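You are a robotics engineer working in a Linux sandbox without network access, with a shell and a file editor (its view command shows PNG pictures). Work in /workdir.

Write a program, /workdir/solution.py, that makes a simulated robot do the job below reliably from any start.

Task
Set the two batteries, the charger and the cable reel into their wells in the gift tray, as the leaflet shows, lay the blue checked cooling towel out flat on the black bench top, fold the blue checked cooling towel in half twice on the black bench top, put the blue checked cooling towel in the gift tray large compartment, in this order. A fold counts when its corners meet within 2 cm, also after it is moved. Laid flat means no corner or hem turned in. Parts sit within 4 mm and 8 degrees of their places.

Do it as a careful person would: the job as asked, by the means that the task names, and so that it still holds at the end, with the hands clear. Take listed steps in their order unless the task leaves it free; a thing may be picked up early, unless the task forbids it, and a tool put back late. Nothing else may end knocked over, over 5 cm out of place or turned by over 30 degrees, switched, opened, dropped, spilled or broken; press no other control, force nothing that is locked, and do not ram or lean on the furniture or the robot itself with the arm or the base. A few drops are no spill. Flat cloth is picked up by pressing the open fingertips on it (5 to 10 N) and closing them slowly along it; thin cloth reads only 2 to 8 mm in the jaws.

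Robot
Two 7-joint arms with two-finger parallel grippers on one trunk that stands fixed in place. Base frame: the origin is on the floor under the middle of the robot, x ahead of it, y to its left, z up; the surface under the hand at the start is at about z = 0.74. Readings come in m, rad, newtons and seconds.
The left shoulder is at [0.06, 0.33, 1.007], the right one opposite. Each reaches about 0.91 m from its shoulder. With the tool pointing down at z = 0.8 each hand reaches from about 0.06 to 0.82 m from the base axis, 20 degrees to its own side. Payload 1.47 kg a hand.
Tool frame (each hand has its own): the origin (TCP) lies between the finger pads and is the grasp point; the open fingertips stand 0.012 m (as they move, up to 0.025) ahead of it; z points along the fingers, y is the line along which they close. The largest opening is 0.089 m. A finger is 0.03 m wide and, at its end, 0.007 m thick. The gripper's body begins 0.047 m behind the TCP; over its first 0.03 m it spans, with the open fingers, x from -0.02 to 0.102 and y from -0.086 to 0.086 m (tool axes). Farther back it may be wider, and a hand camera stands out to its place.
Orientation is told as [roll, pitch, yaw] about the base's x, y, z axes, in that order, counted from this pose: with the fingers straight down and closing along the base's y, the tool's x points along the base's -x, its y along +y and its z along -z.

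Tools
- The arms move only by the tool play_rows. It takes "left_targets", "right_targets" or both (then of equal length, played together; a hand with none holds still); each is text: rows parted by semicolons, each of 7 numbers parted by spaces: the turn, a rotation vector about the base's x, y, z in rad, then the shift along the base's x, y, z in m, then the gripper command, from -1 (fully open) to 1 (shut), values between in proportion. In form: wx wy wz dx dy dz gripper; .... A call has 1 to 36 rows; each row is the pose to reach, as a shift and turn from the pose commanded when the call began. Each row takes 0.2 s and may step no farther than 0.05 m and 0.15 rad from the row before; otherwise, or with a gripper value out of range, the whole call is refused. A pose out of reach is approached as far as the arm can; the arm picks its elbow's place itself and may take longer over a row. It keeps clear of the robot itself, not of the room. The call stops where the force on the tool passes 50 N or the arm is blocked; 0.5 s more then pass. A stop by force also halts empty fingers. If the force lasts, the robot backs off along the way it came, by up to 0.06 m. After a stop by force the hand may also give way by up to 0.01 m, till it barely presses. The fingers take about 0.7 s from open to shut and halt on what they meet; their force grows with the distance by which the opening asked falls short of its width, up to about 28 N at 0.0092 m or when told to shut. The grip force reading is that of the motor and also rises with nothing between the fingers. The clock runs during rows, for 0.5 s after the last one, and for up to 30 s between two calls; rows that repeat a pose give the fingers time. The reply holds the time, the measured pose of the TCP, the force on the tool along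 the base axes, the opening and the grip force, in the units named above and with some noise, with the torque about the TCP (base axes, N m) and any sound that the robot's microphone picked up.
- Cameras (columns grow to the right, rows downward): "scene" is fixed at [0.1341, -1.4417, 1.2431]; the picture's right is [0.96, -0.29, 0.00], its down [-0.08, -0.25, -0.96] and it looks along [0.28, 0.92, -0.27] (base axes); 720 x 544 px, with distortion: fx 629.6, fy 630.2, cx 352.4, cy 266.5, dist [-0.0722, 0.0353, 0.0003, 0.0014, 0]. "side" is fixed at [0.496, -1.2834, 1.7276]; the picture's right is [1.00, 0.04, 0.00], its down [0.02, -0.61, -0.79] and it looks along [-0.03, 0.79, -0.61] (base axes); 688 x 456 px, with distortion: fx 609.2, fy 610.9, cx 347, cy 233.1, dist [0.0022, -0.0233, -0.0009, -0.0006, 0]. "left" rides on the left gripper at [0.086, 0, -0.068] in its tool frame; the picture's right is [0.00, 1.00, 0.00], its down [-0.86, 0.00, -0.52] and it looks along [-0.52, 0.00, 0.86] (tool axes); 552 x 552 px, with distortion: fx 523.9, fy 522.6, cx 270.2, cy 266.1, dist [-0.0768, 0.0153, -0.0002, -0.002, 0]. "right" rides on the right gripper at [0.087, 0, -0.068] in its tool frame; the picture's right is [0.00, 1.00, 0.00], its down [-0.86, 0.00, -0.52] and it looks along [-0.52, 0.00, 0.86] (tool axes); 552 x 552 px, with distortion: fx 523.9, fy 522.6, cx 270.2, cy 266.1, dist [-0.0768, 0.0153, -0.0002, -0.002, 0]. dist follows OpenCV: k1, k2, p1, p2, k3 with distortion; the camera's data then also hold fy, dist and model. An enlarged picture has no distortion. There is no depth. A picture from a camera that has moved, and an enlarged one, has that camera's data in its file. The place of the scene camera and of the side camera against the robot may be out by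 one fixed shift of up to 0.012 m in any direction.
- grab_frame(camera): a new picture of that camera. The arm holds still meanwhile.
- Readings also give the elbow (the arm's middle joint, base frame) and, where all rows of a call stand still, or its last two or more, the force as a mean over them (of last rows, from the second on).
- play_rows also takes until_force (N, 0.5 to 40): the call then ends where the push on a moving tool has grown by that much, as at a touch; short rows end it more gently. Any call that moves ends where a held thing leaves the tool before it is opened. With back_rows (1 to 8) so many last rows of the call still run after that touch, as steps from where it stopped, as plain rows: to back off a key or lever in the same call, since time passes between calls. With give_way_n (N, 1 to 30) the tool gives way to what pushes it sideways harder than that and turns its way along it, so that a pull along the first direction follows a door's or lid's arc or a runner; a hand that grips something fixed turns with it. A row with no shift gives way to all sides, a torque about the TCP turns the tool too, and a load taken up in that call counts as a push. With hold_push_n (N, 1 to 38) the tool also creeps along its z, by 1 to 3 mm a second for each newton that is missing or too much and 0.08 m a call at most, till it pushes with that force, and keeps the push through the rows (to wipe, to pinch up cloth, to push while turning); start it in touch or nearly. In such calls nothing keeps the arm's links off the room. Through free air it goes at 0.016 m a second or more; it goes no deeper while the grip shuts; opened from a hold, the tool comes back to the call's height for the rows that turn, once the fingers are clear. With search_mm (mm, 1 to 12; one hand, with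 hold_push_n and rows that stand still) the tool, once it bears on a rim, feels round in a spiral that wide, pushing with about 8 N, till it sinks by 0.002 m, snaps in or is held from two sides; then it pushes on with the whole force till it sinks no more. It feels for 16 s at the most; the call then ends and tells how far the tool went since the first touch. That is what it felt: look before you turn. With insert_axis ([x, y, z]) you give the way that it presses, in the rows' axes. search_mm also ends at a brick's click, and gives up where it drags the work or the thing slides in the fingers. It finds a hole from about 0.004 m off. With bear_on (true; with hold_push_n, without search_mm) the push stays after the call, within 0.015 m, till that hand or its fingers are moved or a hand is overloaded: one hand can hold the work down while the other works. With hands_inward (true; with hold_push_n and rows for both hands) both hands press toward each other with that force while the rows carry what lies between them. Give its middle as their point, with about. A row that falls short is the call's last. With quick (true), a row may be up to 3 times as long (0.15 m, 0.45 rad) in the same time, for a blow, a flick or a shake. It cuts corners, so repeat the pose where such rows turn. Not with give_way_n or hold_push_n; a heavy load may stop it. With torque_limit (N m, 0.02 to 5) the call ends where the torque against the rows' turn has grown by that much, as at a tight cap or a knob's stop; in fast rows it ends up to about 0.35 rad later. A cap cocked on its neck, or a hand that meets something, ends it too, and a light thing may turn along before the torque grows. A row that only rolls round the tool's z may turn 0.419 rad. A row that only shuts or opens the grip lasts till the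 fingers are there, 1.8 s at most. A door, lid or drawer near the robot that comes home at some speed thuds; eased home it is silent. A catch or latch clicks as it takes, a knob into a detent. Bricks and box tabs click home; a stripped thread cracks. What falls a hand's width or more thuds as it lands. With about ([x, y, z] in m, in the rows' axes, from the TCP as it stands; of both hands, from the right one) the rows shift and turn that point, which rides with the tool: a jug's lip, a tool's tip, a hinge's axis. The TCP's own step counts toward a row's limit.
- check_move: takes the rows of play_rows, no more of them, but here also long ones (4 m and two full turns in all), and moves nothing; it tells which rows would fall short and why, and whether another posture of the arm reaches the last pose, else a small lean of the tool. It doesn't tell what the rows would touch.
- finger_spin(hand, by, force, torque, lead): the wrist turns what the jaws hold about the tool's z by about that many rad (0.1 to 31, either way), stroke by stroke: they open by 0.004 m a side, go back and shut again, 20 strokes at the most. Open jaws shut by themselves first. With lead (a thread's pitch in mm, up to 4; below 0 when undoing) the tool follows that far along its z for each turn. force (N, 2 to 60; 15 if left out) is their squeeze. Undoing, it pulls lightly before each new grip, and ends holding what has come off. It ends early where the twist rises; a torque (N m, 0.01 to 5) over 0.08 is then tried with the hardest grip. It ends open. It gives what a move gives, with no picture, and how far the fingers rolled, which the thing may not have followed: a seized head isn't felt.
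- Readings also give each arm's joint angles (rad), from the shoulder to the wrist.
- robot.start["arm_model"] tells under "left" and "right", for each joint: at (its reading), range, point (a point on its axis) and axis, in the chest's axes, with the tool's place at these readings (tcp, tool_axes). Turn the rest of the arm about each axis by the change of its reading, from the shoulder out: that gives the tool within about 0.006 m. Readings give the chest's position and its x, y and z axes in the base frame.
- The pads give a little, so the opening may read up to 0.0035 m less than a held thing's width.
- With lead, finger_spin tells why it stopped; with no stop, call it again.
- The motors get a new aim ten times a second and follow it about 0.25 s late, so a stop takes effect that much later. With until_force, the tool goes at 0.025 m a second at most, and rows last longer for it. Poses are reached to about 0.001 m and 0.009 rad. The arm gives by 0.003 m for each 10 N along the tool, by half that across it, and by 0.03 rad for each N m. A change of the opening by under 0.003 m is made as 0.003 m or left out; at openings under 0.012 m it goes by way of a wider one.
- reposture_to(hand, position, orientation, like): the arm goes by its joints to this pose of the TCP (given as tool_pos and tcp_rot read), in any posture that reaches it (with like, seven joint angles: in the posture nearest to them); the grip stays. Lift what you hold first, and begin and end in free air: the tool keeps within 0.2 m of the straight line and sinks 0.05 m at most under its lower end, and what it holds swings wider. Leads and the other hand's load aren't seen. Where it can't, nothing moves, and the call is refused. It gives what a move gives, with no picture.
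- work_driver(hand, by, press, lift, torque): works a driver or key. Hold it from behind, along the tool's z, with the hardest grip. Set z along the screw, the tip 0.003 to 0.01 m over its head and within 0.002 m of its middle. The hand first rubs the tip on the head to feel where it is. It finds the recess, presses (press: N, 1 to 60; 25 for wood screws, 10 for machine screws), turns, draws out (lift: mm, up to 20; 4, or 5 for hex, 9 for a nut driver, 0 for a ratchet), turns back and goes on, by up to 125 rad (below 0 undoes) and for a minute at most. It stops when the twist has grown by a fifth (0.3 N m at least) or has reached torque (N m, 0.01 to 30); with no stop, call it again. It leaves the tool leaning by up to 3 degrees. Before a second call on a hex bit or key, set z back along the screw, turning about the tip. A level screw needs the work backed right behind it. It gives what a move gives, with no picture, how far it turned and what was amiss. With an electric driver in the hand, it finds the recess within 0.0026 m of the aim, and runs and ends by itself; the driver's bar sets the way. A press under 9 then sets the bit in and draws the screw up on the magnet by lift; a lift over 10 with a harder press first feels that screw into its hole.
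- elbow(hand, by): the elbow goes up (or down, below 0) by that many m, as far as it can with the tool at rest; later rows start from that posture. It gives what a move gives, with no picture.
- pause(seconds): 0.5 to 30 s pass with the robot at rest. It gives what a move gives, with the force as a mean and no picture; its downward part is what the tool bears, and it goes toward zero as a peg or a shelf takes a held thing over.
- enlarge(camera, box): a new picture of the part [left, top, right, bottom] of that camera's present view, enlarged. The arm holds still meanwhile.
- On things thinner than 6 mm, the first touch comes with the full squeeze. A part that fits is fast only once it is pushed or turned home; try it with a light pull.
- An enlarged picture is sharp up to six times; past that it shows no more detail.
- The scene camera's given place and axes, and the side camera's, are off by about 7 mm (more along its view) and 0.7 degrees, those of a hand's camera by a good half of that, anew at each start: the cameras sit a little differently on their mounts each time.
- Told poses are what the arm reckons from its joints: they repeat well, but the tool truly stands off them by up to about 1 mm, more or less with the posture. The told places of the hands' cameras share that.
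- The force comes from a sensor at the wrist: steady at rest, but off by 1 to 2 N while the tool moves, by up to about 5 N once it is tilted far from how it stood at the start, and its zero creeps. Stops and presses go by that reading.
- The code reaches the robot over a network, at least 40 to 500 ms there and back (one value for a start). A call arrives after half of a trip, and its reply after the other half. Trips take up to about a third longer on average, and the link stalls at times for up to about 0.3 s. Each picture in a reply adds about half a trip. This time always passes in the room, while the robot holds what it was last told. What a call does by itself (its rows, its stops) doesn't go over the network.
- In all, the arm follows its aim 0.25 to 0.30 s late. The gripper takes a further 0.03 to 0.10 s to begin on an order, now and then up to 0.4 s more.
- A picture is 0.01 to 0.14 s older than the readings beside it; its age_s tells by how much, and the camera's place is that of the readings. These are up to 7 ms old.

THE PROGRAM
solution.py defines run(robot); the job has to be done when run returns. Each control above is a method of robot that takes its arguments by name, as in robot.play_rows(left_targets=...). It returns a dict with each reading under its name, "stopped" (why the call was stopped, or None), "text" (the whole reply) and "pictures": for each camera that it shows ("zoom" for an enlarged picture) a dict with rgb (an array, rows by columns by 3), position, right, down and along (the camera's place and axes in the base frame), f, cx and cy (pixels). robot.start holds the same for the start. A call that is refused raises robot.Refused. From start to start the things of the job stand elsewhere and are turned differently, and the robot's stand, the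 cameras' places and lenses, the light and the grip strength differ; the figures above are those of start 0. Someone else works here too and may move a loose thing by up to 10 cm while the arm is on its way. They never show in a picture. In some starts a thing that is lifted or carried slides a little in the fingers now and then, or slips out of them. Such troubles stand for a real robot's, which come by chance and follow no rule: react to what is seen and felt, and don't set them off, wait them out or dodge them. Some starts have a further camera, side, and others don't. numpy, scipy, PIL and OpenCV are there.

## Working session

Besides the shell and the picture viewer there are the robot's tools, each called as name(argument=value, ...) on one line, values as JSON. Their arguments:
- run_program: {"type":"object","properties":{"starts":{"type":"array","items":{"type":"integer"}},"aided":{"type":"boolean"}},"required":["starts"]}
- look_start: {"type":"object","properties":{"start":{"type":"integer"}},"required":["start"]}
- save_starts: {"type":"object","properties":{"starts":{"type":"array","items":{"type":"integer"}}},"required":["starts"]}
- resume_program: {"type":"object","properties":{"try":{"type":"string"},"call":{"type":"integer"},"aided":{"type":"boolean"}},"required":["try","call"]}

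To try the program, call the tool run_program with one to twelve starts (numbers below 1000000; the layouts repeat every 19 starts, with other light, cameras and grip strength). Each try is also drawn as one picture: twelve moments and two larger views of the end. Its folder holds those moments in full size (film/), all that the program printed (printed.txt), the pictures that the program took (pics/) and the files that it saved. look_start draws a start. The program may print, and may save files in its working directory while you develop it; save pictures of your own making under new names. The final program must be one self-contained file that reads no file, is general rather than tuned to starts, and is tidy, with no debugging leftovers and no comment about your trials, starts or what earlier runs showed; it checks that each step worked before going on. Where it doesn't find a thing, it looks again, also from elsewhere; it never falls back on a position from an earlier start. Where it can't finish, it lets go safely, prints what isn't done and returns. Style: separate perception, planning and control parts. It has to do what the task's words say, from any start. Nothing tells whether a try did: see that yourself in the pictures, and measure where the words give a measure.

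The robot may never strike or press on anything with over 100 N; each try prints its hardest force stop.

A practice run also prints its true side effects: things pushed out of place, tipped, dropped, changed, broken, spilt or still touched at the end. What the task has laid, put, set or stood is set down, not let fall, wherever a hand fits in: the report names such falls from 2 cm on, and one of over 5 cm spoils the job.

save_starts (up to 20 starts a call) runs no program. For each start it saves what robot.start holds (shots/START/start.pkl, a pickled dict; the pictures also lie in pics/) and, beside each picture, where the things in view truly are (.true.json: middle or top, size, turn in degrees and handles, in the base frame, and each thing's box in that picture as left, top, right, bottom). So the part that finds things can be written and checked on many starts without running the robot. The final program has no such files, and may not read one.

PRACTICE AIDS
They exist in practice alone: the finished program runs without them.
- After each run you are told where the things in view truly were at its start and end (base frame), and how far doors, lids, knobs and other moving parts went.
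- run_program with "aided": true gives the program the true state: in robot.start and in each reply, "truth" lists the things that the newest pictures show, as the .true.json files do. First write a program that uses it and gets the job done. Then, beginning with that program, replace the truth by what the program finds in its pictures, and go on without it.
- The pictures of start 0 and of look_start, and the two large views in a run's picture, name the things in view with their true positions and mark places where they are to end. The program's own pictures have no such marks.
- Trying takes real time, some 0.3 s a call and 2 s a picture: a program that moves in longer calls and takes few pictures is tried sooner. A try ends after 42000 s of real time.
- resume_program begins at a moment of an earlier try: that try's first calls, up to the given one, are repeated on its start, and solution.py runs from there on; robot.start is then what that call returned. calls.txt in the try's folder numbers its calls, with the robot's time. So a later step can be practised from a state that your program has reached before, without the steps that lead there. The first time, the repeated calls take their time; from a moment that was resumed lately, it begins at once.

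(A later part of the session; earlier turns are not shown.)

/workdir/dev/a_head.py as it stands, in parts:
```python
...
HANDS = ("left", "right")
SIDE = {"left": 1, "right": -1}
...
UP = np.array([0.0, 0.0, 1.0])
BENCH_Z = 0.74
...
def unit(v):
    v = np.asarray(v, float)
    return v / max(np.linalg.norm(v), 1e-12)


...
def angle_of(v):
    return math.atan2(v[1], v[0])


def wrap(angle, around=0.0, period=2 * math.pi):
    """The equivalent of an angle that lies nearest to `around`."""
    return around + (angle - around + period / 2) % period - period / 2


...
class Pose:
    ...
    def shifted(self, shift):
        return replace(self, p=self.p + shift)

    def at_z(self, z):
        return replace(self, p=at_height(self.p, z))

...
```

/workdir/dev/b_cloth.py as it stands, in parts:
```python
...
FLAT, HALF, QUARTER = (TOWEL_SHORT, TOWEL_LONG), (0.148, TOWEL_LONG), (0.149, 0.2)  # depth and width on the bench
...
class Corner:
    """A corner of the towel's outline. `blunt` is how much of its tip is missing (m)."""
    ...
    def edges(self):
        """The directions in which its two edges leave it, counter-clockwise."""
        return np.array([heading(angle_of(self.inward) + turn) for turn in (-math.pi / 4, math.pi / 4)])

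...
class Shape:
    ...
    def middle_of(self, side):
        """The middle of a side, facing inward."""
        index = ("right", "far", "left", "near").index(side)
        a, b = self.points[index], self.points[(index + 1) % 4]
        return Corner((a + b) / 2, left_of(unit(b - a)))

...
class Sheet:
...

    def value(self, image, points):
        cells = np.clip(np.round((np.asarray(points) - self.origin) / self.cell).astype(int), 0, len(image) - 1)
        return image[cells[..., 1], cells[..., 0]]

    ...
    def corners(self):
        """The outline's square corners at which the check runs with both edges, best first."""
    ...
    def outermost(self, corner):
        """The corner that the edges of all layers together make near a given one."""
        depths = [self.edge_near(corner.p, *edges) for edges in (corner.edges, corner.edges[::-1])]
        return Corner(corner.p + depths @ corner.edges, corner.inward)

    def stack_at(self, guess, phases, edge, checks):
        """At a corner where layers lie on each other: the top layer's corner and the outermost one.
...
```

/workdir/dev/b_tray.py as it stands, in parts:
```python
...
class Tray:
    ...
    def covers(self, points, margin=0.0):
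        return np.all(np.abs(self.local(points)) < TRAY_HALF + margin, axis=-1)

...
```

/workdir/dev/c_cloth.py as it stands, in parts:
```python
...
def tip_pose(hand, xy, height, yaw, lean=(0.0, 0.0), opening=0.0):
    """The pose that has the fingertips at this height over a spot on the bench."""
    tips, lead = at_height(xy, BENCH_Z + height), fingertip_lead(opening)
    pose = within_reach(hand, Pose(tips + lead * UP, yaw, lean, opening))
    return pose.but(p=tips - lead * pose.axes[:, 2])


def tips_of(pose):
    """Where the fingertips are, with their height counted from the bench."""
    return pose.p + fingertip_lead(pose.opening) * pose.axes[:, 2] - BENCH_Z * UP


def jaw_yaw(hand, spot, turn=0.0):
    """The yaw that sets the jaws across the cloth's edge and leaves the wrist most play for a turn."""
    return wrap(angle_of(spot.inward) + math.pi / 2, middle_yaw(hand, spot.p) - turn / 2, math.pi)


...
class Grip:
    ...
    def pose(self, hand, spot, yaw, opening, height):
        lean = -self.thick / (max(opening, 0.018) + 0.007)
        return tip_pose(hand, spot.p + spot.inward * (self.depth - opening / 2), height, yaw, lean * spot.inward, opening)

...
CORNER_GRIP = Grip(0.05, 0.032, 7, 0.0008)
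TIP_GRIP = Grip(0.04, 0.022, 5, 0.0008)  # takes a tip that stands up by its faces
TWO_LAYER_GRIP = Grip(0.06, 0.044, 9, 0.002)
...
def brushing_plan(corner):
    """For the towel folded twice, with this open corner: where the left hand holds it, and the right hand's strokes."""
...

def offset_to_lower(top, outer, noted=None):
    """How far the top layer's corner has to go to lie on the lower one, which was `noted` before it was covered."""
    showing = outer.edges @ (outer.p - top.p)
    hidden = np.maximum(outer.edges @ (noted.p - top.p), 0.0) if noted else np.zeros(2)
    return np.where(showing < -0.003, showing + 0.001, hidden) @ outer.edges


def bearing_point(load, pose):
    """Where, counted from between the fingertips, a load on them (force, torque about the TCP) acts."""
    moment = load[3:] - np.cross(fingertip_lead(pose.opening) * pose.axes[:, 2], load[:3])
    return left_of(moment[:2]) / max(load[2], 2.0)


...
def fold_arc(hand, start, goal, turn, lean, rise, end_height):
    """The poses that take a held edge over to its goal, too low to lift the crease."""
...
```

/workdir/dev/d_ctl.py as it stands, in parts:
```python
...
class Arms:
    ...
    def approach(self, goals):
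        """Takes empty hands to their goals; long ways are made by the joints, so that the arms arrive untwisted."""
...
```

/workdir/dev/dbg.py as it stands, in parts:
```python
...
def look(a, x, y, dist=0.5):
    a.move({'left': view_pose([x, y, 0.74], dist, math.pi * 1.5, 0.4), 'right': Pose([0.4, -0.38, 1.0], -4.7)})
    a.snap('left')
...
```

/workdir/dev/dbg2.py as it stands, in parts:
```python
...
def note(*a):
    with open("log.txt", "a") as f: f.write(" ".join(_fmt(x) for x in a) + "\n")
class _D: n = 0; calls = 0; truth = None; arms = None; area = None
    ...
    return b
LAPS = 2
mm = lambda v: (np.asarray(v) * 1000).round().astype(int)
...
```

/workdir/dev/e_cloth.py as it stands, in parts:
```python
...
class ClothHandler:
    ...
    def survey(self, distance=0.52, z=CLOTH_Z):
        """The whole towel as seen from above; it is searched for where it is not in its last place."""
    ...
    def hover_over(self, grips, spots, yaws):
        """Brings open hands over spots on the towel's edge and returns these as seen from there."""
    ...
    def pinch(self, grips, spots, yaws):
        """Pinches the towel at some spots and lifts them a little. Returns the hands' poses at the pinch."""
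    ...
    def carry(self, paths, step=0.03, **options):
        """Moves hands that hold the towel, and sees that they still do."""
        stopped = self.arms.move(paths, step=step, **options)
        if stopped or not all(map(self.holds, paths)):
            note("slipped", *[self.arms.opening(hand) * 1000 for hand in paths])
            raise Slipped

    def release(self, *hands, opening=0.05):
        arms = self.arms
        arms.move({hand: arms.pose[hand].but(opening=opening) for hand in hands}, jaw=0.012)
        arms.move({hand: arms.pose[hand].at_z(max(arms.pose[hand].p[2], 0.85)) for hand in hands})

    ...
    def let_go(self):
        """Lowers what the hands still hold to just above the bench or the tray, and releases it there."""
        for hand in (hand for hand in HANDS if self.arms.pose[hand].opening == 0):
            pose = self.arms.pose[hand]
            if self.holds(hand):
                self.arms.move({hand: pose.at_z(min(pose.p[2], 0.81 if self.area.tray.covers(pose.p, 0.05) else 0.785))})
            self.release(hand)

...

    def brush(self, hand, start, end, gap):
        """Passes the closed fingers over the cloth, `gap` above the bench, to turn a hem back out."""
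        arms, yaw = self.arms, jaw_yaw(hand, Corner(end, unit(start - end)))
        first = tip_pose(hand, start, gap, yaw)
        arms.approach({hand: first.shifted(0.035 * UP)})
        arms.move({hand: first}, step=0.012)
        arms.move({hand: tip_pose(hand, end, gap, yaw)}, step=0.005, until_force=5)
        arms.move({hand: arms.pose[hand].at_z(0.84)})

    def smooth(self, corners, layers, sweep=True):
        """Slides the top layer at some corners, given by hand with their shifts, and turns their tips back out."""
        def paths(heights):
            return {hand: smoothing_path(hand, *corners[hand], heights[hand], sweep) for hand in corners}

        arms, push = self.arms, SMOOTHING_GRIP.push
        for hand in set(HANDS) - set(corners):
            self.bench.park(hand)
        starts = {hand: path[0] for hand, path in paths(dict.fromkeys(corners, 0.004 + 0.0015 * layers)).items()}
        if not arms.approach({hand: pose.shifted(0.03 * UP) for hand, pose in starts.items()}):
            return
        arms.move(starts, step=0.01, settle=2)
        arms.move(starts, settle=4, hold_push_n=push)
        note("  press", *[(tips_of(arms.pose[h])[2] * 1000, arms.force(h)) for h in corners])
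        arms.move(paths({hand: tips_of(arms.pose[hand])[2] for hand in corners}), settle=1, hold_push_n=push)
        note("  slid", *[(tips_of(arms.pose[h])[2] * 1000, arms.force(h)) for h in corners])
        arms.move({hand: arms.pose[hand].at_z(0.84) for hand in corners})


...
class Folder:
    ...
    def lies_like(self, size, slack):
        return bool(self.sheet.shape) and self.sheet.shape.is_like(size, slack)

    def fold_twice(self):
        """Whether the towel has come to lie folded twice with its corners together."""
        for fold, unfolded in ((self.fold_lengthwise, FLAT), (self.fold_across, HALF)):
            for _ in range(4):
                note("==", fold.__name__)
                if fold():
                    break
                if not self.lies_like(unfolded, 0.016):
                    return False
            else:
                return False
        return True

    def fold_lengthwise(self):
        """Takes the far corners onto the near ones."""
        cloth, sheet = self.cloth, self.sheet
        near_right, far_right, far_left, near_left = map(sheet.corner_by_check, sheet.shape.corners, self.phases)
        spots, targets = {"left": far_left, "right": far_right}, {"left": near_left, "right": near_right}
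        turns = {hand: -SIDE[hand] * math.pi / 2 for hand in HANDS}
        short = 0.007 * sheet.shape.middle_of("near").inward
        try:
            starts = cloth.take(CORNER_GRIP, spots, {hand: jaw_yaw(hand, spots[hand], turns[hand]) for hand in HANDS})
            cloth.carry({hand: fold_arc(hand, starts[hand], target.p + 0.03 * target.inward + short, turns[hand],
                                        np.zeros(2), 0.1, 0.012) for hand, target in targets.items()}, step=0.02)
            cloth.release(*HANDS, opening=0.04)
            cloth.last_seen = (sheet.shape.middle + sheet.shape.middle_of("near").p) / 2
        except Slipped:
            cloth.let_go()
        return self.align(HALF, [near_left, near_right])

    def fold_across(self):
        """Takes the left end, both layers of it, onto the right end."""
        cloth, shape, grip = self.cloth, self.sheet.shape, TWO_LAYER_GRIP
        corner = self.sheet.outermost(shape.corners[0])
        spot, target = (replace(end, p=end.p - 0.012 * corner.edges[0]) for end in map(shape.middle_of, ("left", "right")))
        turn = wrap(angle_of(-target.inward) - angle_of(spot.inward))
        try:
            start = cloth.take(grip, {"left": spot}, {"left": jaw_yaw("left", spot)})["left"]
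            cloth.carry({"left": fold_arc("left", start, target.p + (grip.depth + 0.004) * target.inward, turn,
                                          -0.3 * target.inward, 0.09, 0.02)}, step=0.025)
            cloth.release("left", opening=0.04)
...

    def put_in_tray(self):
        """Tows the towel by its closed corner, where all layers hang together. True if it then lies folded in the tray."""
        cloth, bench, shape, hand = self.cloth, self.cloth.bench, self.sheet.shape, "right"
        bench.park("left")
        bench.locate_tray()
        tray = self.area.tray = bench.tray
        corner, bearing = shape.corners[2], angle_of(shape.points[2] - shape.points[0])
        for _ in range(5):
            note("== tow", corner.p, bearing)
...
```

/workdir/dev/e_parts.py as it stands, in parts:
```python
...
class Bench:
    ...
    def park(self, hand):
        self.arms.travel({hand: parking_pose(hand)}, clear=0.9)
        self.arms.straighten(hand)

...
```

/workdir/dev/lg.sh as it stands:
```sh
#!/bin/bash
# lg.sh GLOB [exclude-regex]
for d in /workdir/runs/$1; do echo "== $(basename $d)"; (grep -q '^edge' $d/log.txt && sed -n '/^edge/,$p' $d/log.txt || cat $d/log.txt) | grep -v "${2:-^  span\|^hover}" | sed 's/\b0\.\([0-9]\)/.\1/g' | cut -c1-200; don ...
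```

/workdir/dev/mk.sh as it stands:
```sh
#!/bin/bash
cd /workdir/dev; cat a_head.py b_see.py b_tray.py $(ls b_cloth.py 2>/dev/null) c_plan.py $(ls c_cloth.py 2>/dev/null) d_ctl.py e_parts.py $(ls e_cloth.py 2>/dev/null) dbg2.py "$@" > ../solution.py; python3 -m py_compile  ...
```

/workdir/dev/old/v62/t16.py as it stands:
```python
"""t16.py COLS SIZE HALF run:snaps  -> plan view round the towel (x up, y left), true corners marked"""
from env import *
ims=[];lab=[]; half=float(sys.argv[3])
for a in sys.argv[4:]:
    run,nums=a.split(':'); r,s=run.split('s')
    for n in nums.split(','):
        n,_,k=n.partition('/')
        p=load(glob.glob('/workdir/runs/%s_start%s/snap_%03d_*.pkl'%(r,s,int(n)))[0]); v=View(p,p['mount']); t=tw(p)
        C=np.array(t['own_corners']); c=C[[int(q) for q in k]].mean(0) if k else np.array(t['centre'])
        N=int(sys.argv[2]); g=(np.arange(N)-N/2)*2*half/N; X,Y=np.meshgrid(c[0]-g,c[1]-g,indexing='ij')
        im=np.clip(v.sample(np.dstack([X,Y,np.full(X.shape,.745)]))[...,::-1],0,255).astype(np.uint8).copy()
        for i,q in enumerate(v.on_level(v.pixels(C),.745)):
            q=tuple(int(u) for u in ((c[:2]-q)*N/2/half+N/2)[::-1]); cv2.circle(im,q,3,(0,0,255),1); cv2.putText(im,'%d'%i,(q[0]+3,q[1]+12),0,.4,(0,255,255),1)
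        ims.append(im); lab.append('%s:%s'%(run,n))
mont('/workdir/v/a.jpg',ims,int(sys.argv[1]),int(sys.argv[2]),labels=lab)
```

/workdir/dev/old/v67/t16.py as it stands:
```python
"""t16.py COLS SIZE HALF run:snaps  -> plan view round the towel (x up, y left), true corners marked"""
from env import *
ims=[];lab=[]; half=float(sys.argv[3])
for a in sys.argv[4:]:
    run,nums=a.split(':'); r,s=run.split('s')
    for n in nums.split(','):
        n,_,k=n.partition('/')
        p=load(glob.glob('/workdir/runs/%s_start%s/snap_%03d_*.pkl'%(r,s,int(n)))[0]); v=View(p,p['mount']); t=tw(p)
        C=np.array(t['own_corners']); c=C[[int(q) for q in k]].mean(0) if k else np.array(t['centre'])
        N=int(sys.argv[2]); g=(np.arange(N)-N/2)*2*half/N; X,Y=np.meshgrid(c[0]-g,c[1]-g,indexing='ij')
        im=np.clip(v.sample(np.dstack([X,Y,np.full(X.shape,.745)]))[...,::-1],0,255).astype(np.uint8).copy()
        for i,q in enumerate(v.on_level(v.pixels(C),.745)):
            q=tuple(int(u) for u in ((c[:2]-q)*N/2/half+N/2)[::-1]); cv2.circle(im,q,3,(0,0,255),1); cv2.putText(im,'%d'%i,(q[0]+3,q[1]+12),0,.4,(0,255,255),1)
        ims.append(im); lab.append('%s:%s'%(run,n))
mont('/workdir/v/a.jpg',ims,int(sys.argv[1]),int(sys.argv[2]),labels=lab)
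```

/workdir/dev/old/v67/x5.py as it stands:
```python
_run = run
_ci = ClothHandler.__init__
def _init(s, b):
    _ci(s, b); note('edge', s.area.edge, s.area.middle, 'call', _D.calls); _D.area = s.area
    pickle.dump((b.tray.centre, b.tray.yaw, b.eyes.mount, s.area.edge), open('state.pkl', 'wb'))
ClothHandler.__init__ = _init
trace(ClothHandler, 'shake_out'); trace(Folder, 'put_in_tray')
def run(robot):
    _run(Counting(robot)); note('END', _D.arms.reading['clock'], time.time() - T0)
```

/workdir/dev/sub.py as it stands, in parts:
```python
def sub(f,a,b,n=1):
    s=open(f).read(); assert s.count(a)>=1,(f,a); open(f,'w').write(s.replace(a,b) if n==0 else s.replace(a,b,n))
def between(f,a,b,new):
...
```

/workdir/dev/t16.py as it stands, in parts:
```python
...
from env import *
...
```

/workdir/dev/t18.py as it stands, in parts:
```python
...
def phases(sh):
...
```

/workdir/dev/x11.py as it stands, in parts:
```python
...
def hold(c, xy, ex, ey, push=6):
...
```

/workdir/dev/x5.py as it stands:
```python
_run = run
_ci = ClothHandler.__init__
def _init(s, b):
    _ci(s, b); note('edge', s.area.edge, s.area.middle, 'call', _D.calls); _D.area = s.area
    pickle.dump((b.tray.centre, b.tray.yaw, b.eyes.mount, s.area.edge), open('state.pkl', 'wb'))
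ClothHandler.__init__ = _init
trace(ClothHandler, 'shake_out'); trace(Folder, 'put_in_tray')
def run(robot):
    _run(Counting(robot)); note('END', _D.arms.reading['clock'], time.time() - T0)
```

View /workdir/v/a.jpg

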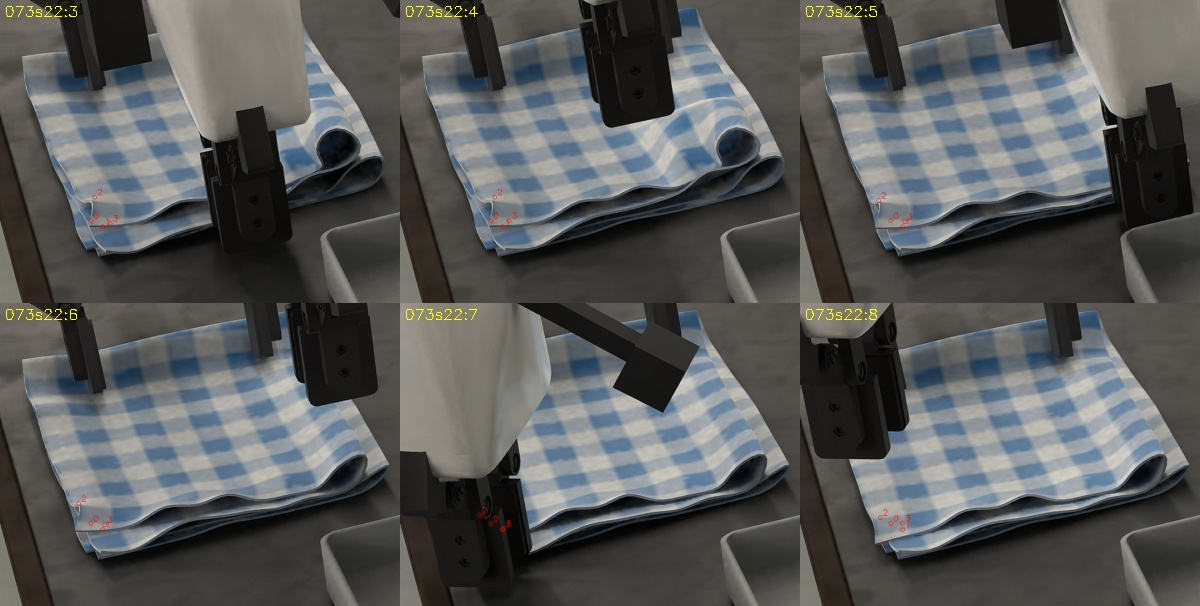

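```bash
cd /workdir/dev; cat > /tmp/p.py <<'EOF'
from sub import *
between('e_cloth.py','    def brush(self','    def smooth(self','''    def brush(self, hand, start, end):
        """Passes the fingers just over the folded towel to turn a hem back out. They stand apart, as shut ones snag it."""
        arms, yaw = self.arms, jaw_yaw(hand, Corner(end, unit(start - end)))
        first, last = (tip_pose(hand, xy, 0.007, yaw, opening=0.016) for xy in (start, end))
        arms.approach({hand: first.shifted(0.035 * UP)})
        arms.move({hand: first}, step=0.012)
        arms.move({hand: last}, step=0.005, until_force=5)
        arms.move({hand: arms.pose[hand].at_z(0.84)})

    def feel_thickness(self, hand, corner, depths):
        """How high the cloth lies under a light press, at some depths inside a corner."""
        arms, yaw, heights = self.arms, jaw_yaw(hand, corner), []
        spots = [tip_pose(hand, corner.p + depth * corner.inward, 0.007, yaw) for depth in depths]
        self.bench.park(HANDS[hand == "left"])
        arms.approach({hand: spots[0].shifted(0.03 * UP)})
        for spot in spots:
            arms.move({hand: [arms.pose[hand].at_z(spot.p[2] + 0.02), spot.shifted(0.02 * UP), spot]}, step=0.012, settle=2)
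            arms.move({hand: spot}, settle=8, hold_push_n=4)
            heights.append(tips_of(arms.pose[hand])[2])
        arms.move({hand: arms.pose[hand].at_z(0.84)})
        note("feel", np.array(heights) * 1000)
        return np.array(heights)

''')
between('e_cloth.py','    def fold_twice(self','    def put_in_tray(self','''    def fold_twice(self):
        """Whether the towel has come to lie folded twice with its corners together."""
        for fold, unfolded in ((self.fold_lengthwise, FLAT), (self.fold_across, HALF)):
            for attempt in range(4):
                note("==", fold.__name__, "call", _D.calls)
                if fold(attempt):
                    break
                if not self.lies_like(unfolded, 0.016):
                    return False
            else:
                return False
        return True

    def fold_lengthwise(self, attempt):
        """Takes the far corners onto the near ones.

        Laying the towel out has left the far left tip standing up. Taken by its faces it gets no crease, by which
        it would tuck under in the second fold."""
        cloth, sheet = self.cloth, self.sheet
        near_right, far_right, far_left, near_left = map(sheet.corner_by_check, sheet.shape.corners, self.phases)
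        spots, targets = {"left": far_left, "right": far_right}, {"left": near_left, "right": near_right}
        grips = {"left": CORNER_GRIP if attempt % 2 else TIP_GRIP, "right": CORNER_GRIP}
        turns = {hand: -SIDE[hand] * math.pi / 2 for hand in HANDS}
        yaws = {hand: jaw_yaw(hand, spots[hand], turns[hand]) for hand in HANDS}
        try:
            cloth.hover_over(grips, spots, yaws)
            starts = cloth.pinch(grips, spots, yaws)
            cloth.carry({hand: fold_arc(hand, starts[hand], target.p + (grips[hand].depth - 0.007) * target.inward,
                                        turns[hand], -0.45 * target.inward, 0.1, 0.012)
                         for hand, target in targets.items()}, step=0.02)
            cloth.release(*HANDS, opening=0.04)
            cloth.last_seen = (sheet.shape.middle + sheet.shape.middle_of("near").p) / 2
        except Slipped:
            cloth.let_go()
        return self.align(HALF, [near_left, near_right])

    def fold_across(self, _):
        """Takes the left end, both layers of it, onto the right end."""
        cloth, shape = self.cloth, self.sheet.shape
        corner = self.sheet.outermost(shape.corners[0])
        spot, target = (replace(end, p=end.p - 0.012 * corner.edges[0]) for end in map(shape.middle_of, ("left", "right")))
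        turn = wrap(angle_of(-target.inward) - angle_of(spot.inward))
        try:
            start = self.take_both_layers("left", spot)
            cloth.carry({"left": fold_arc("left", start, target.p + (TWO_LAYER_GRIP.depth + 0.004) * target.inward, turn,
                                          -0.3 * target.inward, 0.09, 0.02)}, step=0.025)
            cloth.release("left", opening=0.04)
            cloth.last_seen = (shape.middle + target.p) / 2
        except Slipped:
            cloth.let_go()
        self.sheet = cloth.survey(0.4)
        if not self.lies_like(QUARTER, 0.035):
            return False
        self.brush_flap(corner)
        return self.align(QUARTER, [corner]) and self.is_even(self.sheet.outermost(self.sheet.shape.corners[0]))

    def take_both_layers(self, hand, spot):
        """Pinches an end of the towel until its lower layer no longer stays behind. Returns the pose at the pinch."""
        cloth, grip, yaw = self.cloth, TWO_LAYER_GRIP, jaw_yaw(hand, spot)
        cloth.hover_over({hand: grip}, {hand: spot}, {hand: yaw})
        for _ in range(4):
            start = cloth.pinch({hand: grip}, {hand: spot}, {hand: yaw})[hand]
            if not cloth.sheet(cloth.eyes.look(hand)).covers(spot.p + 0.01 * spot.inward):
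                return start
            note("left behind", _D.n - 1)
            self.arms.move({hand: [start, grip.start(hand, spot, yaw)]}, jaw=0.012)
            grip = replace(grip, thick=grip.thick + 0.0003)
        raise Slipped

    def brush_flap(self, corner):
        """The pinch leaves the flap's hem turned back: one hand holds the towel while the other brushes it out."""
        arms, (hold, strokes) = self.arms, brushing_plan(corner)
        arms.approach({"left": hold.shifted(0.05 * UP)})
        arms.move({"left": hold}, step=0.012)
        arms.move({"left": hold}, settle=3, hold_push_n=6, bear_on=True)
        for start, end in strokes:
            self.cloth.brush("right", start, end)
        arms.move({"left": arms.pose["left"].at_z(0.85)})

    def is_even(self, corner):
        """Whether the open corner feels no thicker than the rest, as it would with a hidden tip tucked under."""
        *at_corner, inside = self.cloth.feel_thickness("left", corner, (0.02, 0.037, 0.075))
        return max(at_corner) < inside + 0.0045

    def align(self, size, lower):
        """Slides the corners that were turned over onto the lower ones, as these were noted. True if they meet."""
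        layers = 2 if size is HALF else 4
        for lap in range(5):
            sheet = self.sheet = self.cloth.survey(0.52 if size is HALF else 0.36, BENCH_Z + 0.0015 * layers)
            if not self.lies_like(size, 0.035):
                return False
            near_right, _, _, near_left = sheet.shape.corners
            if size is HALF:
                stacks = [sheet.stack_at(near_left, self.phases[2][::-1], 1, 2), sheet.stack_at(near_right, self.phases[1][::-1], 0, 2)]
            else:
                stacks = [sheet.stack_at(near_right, self.phases[3][::-1], 1, 3)]
            moves = [(top, offset_to_lower(top, outer, noted)) for (top, outer), noted in zip(stacks, lower)]
            note("align", *[(mm(s), t.score) for t, s in moves])
            moves = {hand: move if move[0].score > 1.0 else (outer, np.zeros(2))
                     for hand, move, (_, outer) in zip(HANDS, moves, stacks)
                     if np.linalg.norm(move[1]) > 0.004 + 0.001 * lap or move[0].score <= 1.0 or size is HALF and not lap}
            if not moves:
                return self.lies_like(size, 0.018)
            self.cloth.smooth(moves, layers)
        return False

''')
between('c_cloth.py','def offset_to_lower(','def bearing_point(','''def offset_to_lower(top, outer, noted=None):
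    """How far the top layer's corner has to go to lie on the lower one, which was `noted` before it was covered.

    What shows beyond the noted corner may be a layer in between, so the top one goes only half way there."""
    showing = outer.edges @ (outer.p - top.p)
    lower = outer.edges @ (noted.p - top.p) if noted else np.minimum(showing, 0.0)
    return np.where(showing < -0.003, (showing + np.maximum(lower, showing)) / 2 + 0.001, np.maximum(lower, 0.0)) @ outer.edges


''')
sub('b_cloth.py','''    def value(self, image, points):''','''    def covers(self, p):
        return self.value(ndimage.uniform_filter(self.mask.astype(float), round(0.012 / self.cell)), p) > 0.5

    def value(self, image, points):''')
EOF
PYTHONPATH=. python3 /tmp/p.py; ./mk.sh x5.py; grep -n "note(\|peek(\|zoom(" e_parts.py | wc -l
```

```text
5
```

```bash
cd /workdir/dev; sed -i 's/^LAPS = 2/LAPS = 1/' dbg2.py; ./mk.sh x5.py
```

```text
(no output)
```

run_program(starts=[27,28,29,30], aided=true)

```text
start 27: the program ran to its end; ended at 774 s after 439 calls; force stops 0; side effects: none; picture: runs/074_start27/film.png
truly, at the start (base frame, m): gift battery middle [0.387, -0.179, 0.749], turned 14.0 degrees; gift battery middle [0.445, 0.004, 0.749], turned -126.0 degrees; charger middle [0.369, -0.394, 0.751], turned 27.0 degrees; cable reel middle [0.524, -0.04, 0.749], turned -97.0 degrees; blue checked cooling towel middle [0.635, 0.386, 0.756], its own corners [[0.574, 0.431, 0.741], [0.522, 0.37, 0.741], [0.751, 0.408, 0.742], [0.757, 0.475, 0.741]], 30% lying open; black bench top top [0.67, -0.02, 0.74], turned 90.0 degrees; gift tray large compartment top [0.56, -0.291, 0.744], turned -90.0 degrees; gift tray middle [0.56, -0.34, 0.755],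 turned -90.0 degrees
truly, at the end (base frame, m): gift battery middle [0.509, -0.44, 0.754], turned 0.0 degrees; gift battery middle [0.466, -0.441, 0.753], turned 0.0 degrees; charger middle [0.568, -0.438, 0.755], turned -90.0 degrees; cable reel middle [0.64, -0.44, 0.753], turned -99.0 degrees; blue checked cooling towel middle [0.538, 0.179, 0.757], its own corners [[0.454, 0.249, 0.741], [0.456, 0.216, 0.741], [0.597, 0.235, 0.741], [0.587, 0.234, 0.741]], 24% lying open; black bench top top [0.67, -0.02, 0.74], turned 90.0 degrees; gift tray large compartment top [0.56, -0.29, 0.744], turned -90.0 degrees
Not done: the towel flat, folded twice and into the tray (the towel does not lie folded in the tray)

start 28: the program ran to its end; ended at 1068 s after 472 calls; force stops 0; side effects: none; picture: runs/074_start28/film.png
truly, at the start (base frame, m): gift battery middle [0.348, 0.13, 0.749], turned 67.0 degrees; gift battery middle [0.258, -0.061, 0.749], turned 134.0 degrees; charger middle [0.29, -0.245, 0.751], turned -84.0 degrees; cable reel middle [0.391, 0.022, 0.749], turned -31.0 degrees; blue checked cooling towel middle [0.494, 0.434, 0.76], its own corners [[0.416, 0.488, 0.742], [0.397, 0.412, 0.741], [0.63, 0.461, 0.741], [0.601, 0.529, 0.741]], 27% lying open; black bench top top [0.57, 0.13, 0.74], turned 90.0 degrees; gift tray large compartment top [0.46, -0.141, 0.744], turned -90.0 degrees; gift tray middle [0.46, -0.19, 0.755], turned -90.0 degrees; leaflet middle [0.746, -0.04, 0.873], turned -86.0 degrees
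truly, at the end (base frame, m): gift battery middle [0.409, -0.29, 0.754], turned 0.0 degrees; gift battery middle [0.367, -0.29, 0.754], turned 0.0 degrees; charger middle [0.469, -0.288, 0.755], turned -90.0 degrees; cable reel middle [0.542, -0.29, 0.753], turned -33.0 degrees; blue checked cooling towel middle [0.432, -0.123, 0.749], its own corners [[0.339, -0.05, 0.747], [0.341, -0.052, 0.751], [0.346, -0.06, 0.756], [0.348, -0.058, 0.764]], 26% lying open; black bench top top [0.57, 0.13, 0.74], turned 90.0 degrees; gift tray large compartment top [0.46, -0.141, 0.744], turned -90.0 degrees

start 29: the program ran to its end; ended at 1094 s after 559 calls; force stops 0; side effects: none; picture: runs/074_start29/film.png
truly, at the start (base frame, m): gift battery middle [0.28, -0.245, 0.749], turned -168.0 degrees; gift battery middle [0.398, -0.455, 0.749], turned 145.0 degrees; charger middle [0.341, -0.277, 0.751], turned 60.0 degrees; cable reel middle [0.408, 0.089, 0.749], turned 85.0 degrees; blue checked cooling towel middle [0.589, 0.377, 0.757], its own corners [[0.544, 0.443, 0.741], [0.48, 0.394, 0.741], [0.721, 0.384, 0.741], [0.745, 0.411, 0.741]], 29% lying open; black bench top top [0.62, 0.08, 0.74], turned 90.0 degrees; gift tray large compartment top [0.51, -0.191, 0.744], turned -90.0 degrees; gift tray middle [0.51, -0.24, 0.755], turned -90.0 degrees
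truly, at the end (base frame, m): gift battery middle [0.417, -0.339, 0.753], turned 0.0 degrees; gift battery middle [0.459, -0.339, 0.753], turned 0.0 degrees; charger middle [0.519, -0.34, 0.755], turned -90.0 degrees; cable reel middle [0.59, -0.34, 0.753], turned 84.0 degrees; blue checked cooling towel middle [0.467, 0.202, 0.756], its own corners [[0.388, 0.274, 0.743], [0.548, 0.29, 0.755], [0.336, 0.261, 0.742], [0.416, 0.174, 0.742]], 27% lying open; black bench top top [0.62, 0.08, 0.74], turned 90.0 degrees; gift tray large compartment top [0.51, -0.191, 0.744], turned -90.0 degrees
Not done: the towel flat, folded twice and into the tray (the towel does not lie folded in the tray)

start 30: the program ran to its end; ended at 1671 s after 767 calls; force stops 0; side effects: none; picture: runs/074_start30/film.png
truly, at the start (base frame, m): gift battery middle [0.49, -0.01, 0.749], turned -141.0 degrees; gift battery middle [0.355, -0.306, 0.749], turned -179.0 degrees; charger middle [0.358, -0.419, 0.751], turned -47.0 degrees; cable reel middle [0.409, 0.049, 0.749], turned -171.0 degrees; blue checked cooling towel middle [0.617, 0.351, 0.758], its own corners [[0.564, 0.42, 0.741], [0.512, 0.369, 0.741], [0.723, 0.357, 0.741], [0.75, 0.43, 0.741]], 32% lying open; black bench top top [0.67, 0.03, 0.74], turned 90.0 degrees; gift tray large compartment top [0.56, -0.241, 0.744], turned -90.0 degrees; gift tray middle [0.56, -0.29, 0.755], turned -90.0 degrees
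truly, at the end (base frame, m): gift battery middle [0.465, -0.39, 0.753], turned 0.0 degrees; gift battery middle [0.507, -0.39, 0.753], turned 0.0 degrees; charger middle [0.567, -0.391, 0.755], turned -90.0 degrees; cable reel middle [0.638, -0.39, 0.753], turned -179.0 degrees; blue checked cooling towel middle [0.574, -0.225, 0.748], its own corners [[0.503, -0.144, 0.77], [0.501, -0.147, 0.767], [0.5, -0.144, 0.749], [0.495, -0.144, 0.748]], 25% lying open; black bench top top [0.67, 0.03, 0.74], turned 90.0 degrees; gift tray large compartment top [0.56, -0.241, 0.744], turned -90.0 degrees
```

```bash
cd /workdir/dev; R=$(ls ../runs | tail -1); ./lg.sh "${R:0:3}*" '^  \|^hover\|^second\|^on top\|^< \(trail\|lay_tri\)\|^first\|^pinched'
```

```text
== 074_start27
edge .316 .160 call 139
survey 38 call 149 .307 ([218. 170. 244. 149.] 23 (11 16 19 16)) 12:229,38,1 z1 03:183,44,0 z0
< lay_out snap 44 t 346 real 701 True
survey 44 call 220 .995 ([287. 393. 298. 396.] 5 (8 2 10 2)) [[.632,-.028,.754],[.353,-.04,.751],[.34,.349,.742],[.623,.343,.751]] .980 
survey 45 call 241 .998 ([288. 393. 298. 397.] 4 (5 2 3 1)) [[.632,-.028,.754],[.349,-.043,.75],[.34,.349,.742],[.631,.35,.751]] .980 
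== fold_lengthwise call 241
survey 48 call 265 .497 ([138. 398. 151. 398.] 4 (6 0 3 0)) 01:10,-18,-1 z9 23:-4,0,1 z1
align ([-1  0] 1.476) ([-11 -12] 1.409)
survey 49 call 279 .507 ([149. 392. 146. 402.] 4 (7 0 0 1)) 01:21,-8,6 z6 23:-2,3,1 z1
align ([0 0] 1.460) ([26 -5] 1.440)
survey 50 call 292 .495 ([137. 395. 151. 399.] 2 (2 2 0 4)) 01:2,0,-1 z5 23:-3,-3,0 z0
align ([0 0] 1.464) ([0 3] 1.420)
== fold_across call 292
survey 53 call 312 .257 ([147. 201. 150. 200.] 1 (4 2 4 1)) -3,-1,2 5,-6,4 -2,7,14 -1,0,14 SPREAD 18
survey 54 call 337 .251 ([147. 198. 147. 196.] 1 (2 0 3 1)) -1,0,1 6,-5,3 -3,5,8 -1,0,9 SPREAD 14
align ([ 6 -8] 1.430)
survey 55 call 346 .251 ([148. 198. 148. 194.] 1 (2 1 3 1)) -3,2,1 4,-4,3 0,2,11 -2,1,10 SPREAD 10
align ([-2 -2] 1.425)
feel [4.661 4.862 3.661]
== tow [.488 .154] .929
packed 59 (([ .549 -.301] 3.142 .198 .168) [-.111 -.046] [.087 .122]) [[.45,-.219,.752],[.448,-.221,.751],[.469,-.241,.753],[.459,-.243,.755]] .280 spread 29
align tray 60 [-15   0] 1.237 -7,12,11 -9,10,10 12,-10,12 3,-12,14 SPREAD 29
align tray 61 [-8  0] 1.303 -5,12,11 -5,11,9 9,-12,13 1,-12,14 SPREAD 28
align tray 62 [-7 28] 1.461 -2,13,11 -2,12,9 4,-13,13 1,-11,13 SPREAD 27
align tray 63 [-4 23] 1.457 -3,3,9 -3,6,8 4,-4,27 1,-4,27 SPREAD 23
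align tray 64 [-8  6] 1.447 -5,1,8 -5,1,4 8,4,31 2,-5,30 SPREAD 30
< put_in_tray snap 65 t 727 real 1481 False
< shake_out snap 66 t 768 real 1649 None
END 774.400 1652.836
== 074_start28
edge .216 .245 call 135
survey 37 call 144 .269 None [[.416,.488,.742],[.397,.412,.741],[.63,.461,.741],[.601,.529,.741]] .270 
< lay_out snap 45 t 499 real 1084 True
survey 45 call 241 1.007 ([294. 393. 300. 397.] 5 (13 4 9 1)) [[.576,.05,.741],[.296,.039,.746],[.268,.426,.744],[.554,.43,.75]] 1.000 
survey 46 call 262 1.010 ([295. 392. 298. 399.] 2 (11 5 2 0)) [[.576,.05,.741],[.293,.038,.741],[.268,.426,.744],[.559,.438,.749]] 1.000 
survey 47 call 275 1.011 ([295. 393. 298. 399.] 2 (11 5 3 0)) [[.577,.05,.741],[.292,.036,.741],[.267,.425,.744],[.559,.437,.749]] 1.000 
< lay_out snap 50 t 653 real 1287 True
survey 50 call 305 1.007 ([298. 393. 293. 397.] 3 (6 11 0 5)) [[.275,.05,.742],[.556,.061,.75],[.559,.437,.753],[.27,.441,.741]] 1.000 
survey 51 call 318 1.010 ([298. 395. 294. 397.] 3 (5 6 0 4)) [[.275,.05,.742],[.563,.053,.751],[.559,.437,.752],[.27,.441,.741]] 1.000 
== fold_lengthwise call 318
survey 54 call 341 .512 ([146. 399. 151. 398.] 5 (4 2 0 3)) 01:9,6,10 z10 23:9,6,-4 z4
align ([1 6] 1.454) ([7 6] 1.439)
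survey 55 call 355 .508 ([145. 399. 151. 393.] 2 (0 1 1 0)) 01:11,6,1 z2 23:4,1,-5 z5
align ([-2  0] 1.476) ([-1  2] 1.365)
== fold_across call 355
survey 58 call 375 .258 ([147. 202. 150. 199.] 1 (1 2 1 1)) -6,-6,0 4,-3,2 -3,-1,14 5,8,20 SPREAD 26
survey 59 call 401 .252 ([147. 199. 148. 195.] 1 (2 3 3 0)) -3,-3,0 2,-4,2 -1,1,8 2,6,16 SPREAD 19
align ([ 0 -7] 1.455)
survey 60 call 412 .250 ([146. 197. 149. 193.] 2 (0 2 3 0)) -3,-1,0 2,-3,1 -1,0,7 2,3,16 SPREAD 17
align ([-2  0] 1.450)
feel [4.661 4.961 3.361]
== tow [.42  .236] .894
packed 64 (([ .449 -.152] .071 .195 .155) [-.114 -.043] [.082 .117]) [[.346,-.082,.747],[.355,-.086,.754],[.361,-.1,.75],[.363,-.101,.759]] .270 spread 28
align tray 65 [-12  17] 1.446 -10,10,6 -1,6,13 5,-8,9 7,-9,18 SPREAD 28
align tray 66 [-10  15] 1.446 -8,11,7 -1,6,13 5,-8,9 5,-8,18 SPREAD 26
align tray 67 [-8 12] 1.448 -6,9,6 -1,5,12 4,-8,10 4,-6,18 SPREAD 22
align tray 68 [-4  7] 1.449 -5,5,6 -3,3,10 2,-5,15 4,-3,23 SPREAD 21
< put_in_tray snap 69 t 1061 real 2066 True
END 1067.800 2068.488
== 074_start29
edge .266 .232 call 123
survey 34 call 131 .293 ([219. 144. 280. 149.] 31 (13 16 20 25)) 12:241,-10,0 z0 03:201,-32,0 z0
survey 42 call 242 .595 None [[.579,.431,.742],[.343,.277,.741],[.572,-.032,.743],[.42,.151,.741]] .600 
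< lay_out snap 45 t 484 real 1168 True
survey 45 call 276 1.001 ([292. 395. 298. 395.] 3 (15 4 8 10)) [[.298,.409,.762],[.572,.42,.75],[.585,.045,.758],[.317,.05,.741]] .980 
survey 46 call 305 1.001 ([291. 394. 298. 397.] 3 (16 4 2 4)) [[.293,.418,.759],[.577,.425,.751],[.585,.045,.758],[.319,.05,.741]] .980 
survey 47 call 318 1.005 ([292. 394. 297. 398.] 4 (16 4 2 3)) [[.293,.418,.759],[.577,.425,.751],[.585,.045,.758],[.318,.049,.741]] .990 
< lay_out snap 50 t 627 real 1356 True
survey 50 call 345 .996 ([291. 393. 296. 398.] 10 (7 17 1 11)) [[.587,.423,.749],[.308,.414,.741],[.296,.035,.741],[.553,.071,.749]] .980 
survey 51 call 374 1.006 ([296. 393. 294. 399.] 3 (7 12 0 10)) [[.587,.423,.749],[.308,.416,.741],[.296,.035,.741],[.569,.058,.753]] .990 
survey 52 call 387 1.008 ([297. 394. 294. 398.] 3 (7 8 0 10)) [[.587,.423,.749],[.308,.416,.741],[.297,.035,.741],[.58,.048,.759]] .990 
== fold_lengthwise call 387
slipped .000 1.600
survey 55 call 413 1.007 ([296. 395. 296. 396.] 3 (7 15 7 10)) [[.586,.423,.741],[.307,.416,.741],[.303,.031,.741],[.579,.048,.76]] .990 
== fold_lengthwise call 413
survey 58 call 437 .509 ([145. 401. 152. 392.] 4 (2 2 3 9)) 23:2,6,2 z2 01:2,2,-8 z8
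align ([-8  8] 1.213) ([ 0 -2] 1.454)
survey 59 call 451 .510 ([145. 402. 149. 398.] 1 (4 1 3 4)) 23:1,3,2 z2 01:8,-12,-7 z7
align ([-3  0] 1.444) ([3 0] 1.460)
== fold_across call 451
survey 62 call 471 .264 ([148. 204. 154. 200.] 2 (1 2 4 0)) 8,-10,5 3,26,18 -6,-11,0 -6,-6,2 SPREAD 42
survey 63 call 497 .254 ([149. 201. 148. 196.] 2 (1 4 3 0)) 9,-5,4 1,10,20 -5,-6,0 -5,-1,2 SPREAD 26
align ([-4 -8] 1.431)
survey 64 call 506 .253 ([147. 199. 148. 196.] 3 (2 2 1 0)) 9,-4,3 -2,8,20 -4,-5,0 -4,0,2 SPREAD 24
align ([ 0 -5] 1.440)
feel [4.661 4.661 3.361]
== tow [.442 .226] .936
packed 68 (([ .508 -.201] 3.142 .198 .182) [-.101 -.052] [.097 .13 ]) [[.412,-.158,.749],[.428,-.149,.763],[.408,-.11,.745],[.413,-.111,.747]] .290 spread 48
< put_in_tray snap 69 t 1045 real 2122 False
< shake_out snap 70 t 1087 real 2255 None
END 1094.200 2258.706
== 074_start30
edge .314 .196 call 123
survey 34 call 133 .324 ([237. 159. 264. 159.] 60 (13 25 6 20)) 12:211,-12,0 z0 03:186,10,0 z0
slipped .000
survey 38 call 175 .263 None [[.362,.179,.742],[.417,.18,.741],[.494,.237,.741],[.637,.201,.76]] .270 
survey 40 call 198 .388 None [[.526,.121,.742],[.539,.024,.741],[.582,.231,.751],[.536,.425,.755]] .380 
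slipped 5.300 .000
survey 46 call 273 .237 None [[.459,.262,.75],[.656,.195,.753],[.408,.241,.743],[.425,.11,.76]] .230 
survey 49 call 300 .457 None [[.487,.232,.752],[.516,.452,.749],[.502,.076,.748],[.614,.019,.749]] .450 
survey 52 call 327 .535 None [[.494,.275,.741],[.528,.455,.747],[.498,.1,.741],[.617,.012,.748]] .520 
survey 54 call 351 .592 None [[.502,.261,.743],[.518,.442,.743],[.496,.097,.741],[.56,-.014,.75]] .580 
< lay_out snap 60 t 897 real 2153 True
survey 60 call 427 .543 None [[.638,.011,.741],[.378,.054,.749],[.685,.176,.741],[.622,.366,.741]] .540 
< lay_out snap 68 t 1102 real 2668 True
survey 68 call 523 .437 None [[.392,.005,.743],[.635,.025,.741],[.627,.359,.753],[.56,.129,.758]] .440 
< lay_out snap 74 t 1256 real 3067 True
survey 74 call 594 .990 ([285. 393. 298. 396.] 6 (10 0 9 6)) [[.339,.372,.741],[.617,.38,.749],[.644,.007,.752],[.365,-.012,.75]] .980 
survey 75 call 623 .991 ([285. 392. 297. 398.] 6 (8 0 3 5)) [[.339,.374,.741],[.625,.385,.752],[.644,.007,.751],[.362,-.015,.748]] .980 
== fold_lengthwise call 623
survey 78 call 647 .504 ([148. 400. 146. 393.] 4 (5 0 4 3)) 23:-3,-9,-8 z15 01:-1,-2,2 z2
align ([-1 -1] 1.431) ([-5 -7] 1.457)
survey 79 call 661 .505 ([148. 400. 145. 395.] 4 (2 3 3 3)) 23:2,2,-3 z10 01:-2,-1,1 z1
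align ([0 0] 1.386) ([-3  0] 1.455)
== fold_across call 661
left behind 81
survey 83 call 690 .264 ([154. 203. 149. 199.] 4 (6 4 1 0)) 1,18,23 0,-6,20 -3,-5,4 1,-8,6 SPREAD 32
survey 84 call 715 .259 ([157. 200. 148. 196.] 2 (3 11 0 3)) -5,5,21 -1,-1,15 2,1,2 4,-5,2 SPREAD 23
align ([10  0] 1.426)
survey 85 call 724 .249 ([145. 198. 147. 196.] 2 (3 2 0 0)) 2,4,24 3,-2,15 -4,2,3 -1,-4,4 SPREAD 22
align ([0 0] 1.428)
feel [5.061 5.061 3.761]
== tow [.493 .185] .985
packed 89 (([ .571 -.235] 2.994 .193 .137) [-.089 -.023] [.117 .133]) [[.497,-.161,.769],[.491,-.161,.762],[.495,-.156,.75],[.491,-.156,.75]] .260 spread 21
align tray 90 [ 3 19] 1.430 3,-3,28 -3,-3,21 1,3,9 -3,3,9 SPREAD 21
align tray 91 [-3  0] 1.422 3,1,29 1,-2,26 0,1,8 -5,1,7 SPREAD 23
< put_in_tray snap 92 t 1664 real 3814 True
END 1670.500 3817.104
```

```bash
cd /workdir/dev; for s in 27 28 29 30; do grep -A8 "== tow" ../runs/074_start$s/log.txt | cut -c1-120| head -6; done; python3 t16.py 4 400 .16 074s27:55,59,62,64 074s28:60,64,66,68 074s29:64,68 074s30:85,89
```

```text
== tow [0.488 0.154] 0.929
hover right 58 [0.488 0.154] [ 6.286 -3.199] 3.091 1.319
  touch (4.000 3.209 6.220 20.757)
  touch (4.688 3.520 9.450 -11.116)
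pinched 3.200
packed 59 (([ 0.549 -0.301] 3.142 0.198 0.168) [-0.111 -0.046] [0.087 0.122]) [[0.45,-0.219,0.752],[0.448,-0.221,0.751],
== tow [0.42  0.236] 0.894
hover right 63 [0.42  0.236] [ 2.816 -1.679] 2.708 1.365
  touch (4.000 2.613 4.760 51.233)
  touch (5.000 2.533 8.030 -4.322)
pinched 4.000
packed 64 (([ 0.449 -0.152] 0.071 0.195 0.155) [-0.114 -0.043] [0.082 0.117]) [[0.346,-0.082,0.747],[0.355,-0.086,0.754]
== tow [0.442 0.226] 0.936
hover right 67 [0.442 0.226] [ 7.805 -1.937] 3.585 1.165
  touch (4.000 2.016 6.110 24.450)
  touch (4.873 2.122 9.840 -0.549)
pinched 2.800
packed 68 (([ 0.508 -0.201] 3.142 0.198 0.182) [-0.101 -0.052] [0.097 0.13 ]) [[0.412,-0.158,0.749],[0.428,-0.149,0.763]
== tow [0.493 0.185] 0.985
hover right 88 [0.493 0.185] [ 1.943 -7.293] 0.000 1.349
  touch (4.000 1.813 5.150 -11.425)
pinched 5.900
packed 89 (([ 0.571 -0.235] 2.994 0.193 0.137) [-0.089 -0.023] [0.117 0.133]) [[0.497,-0.161,0.769],[0.491,-0.161,0.762]
align tray 90 [ 3 19] 1.430 3,-3,28 -3,-3,21 1,3,9 -3,3,9 SPREAD 21
```

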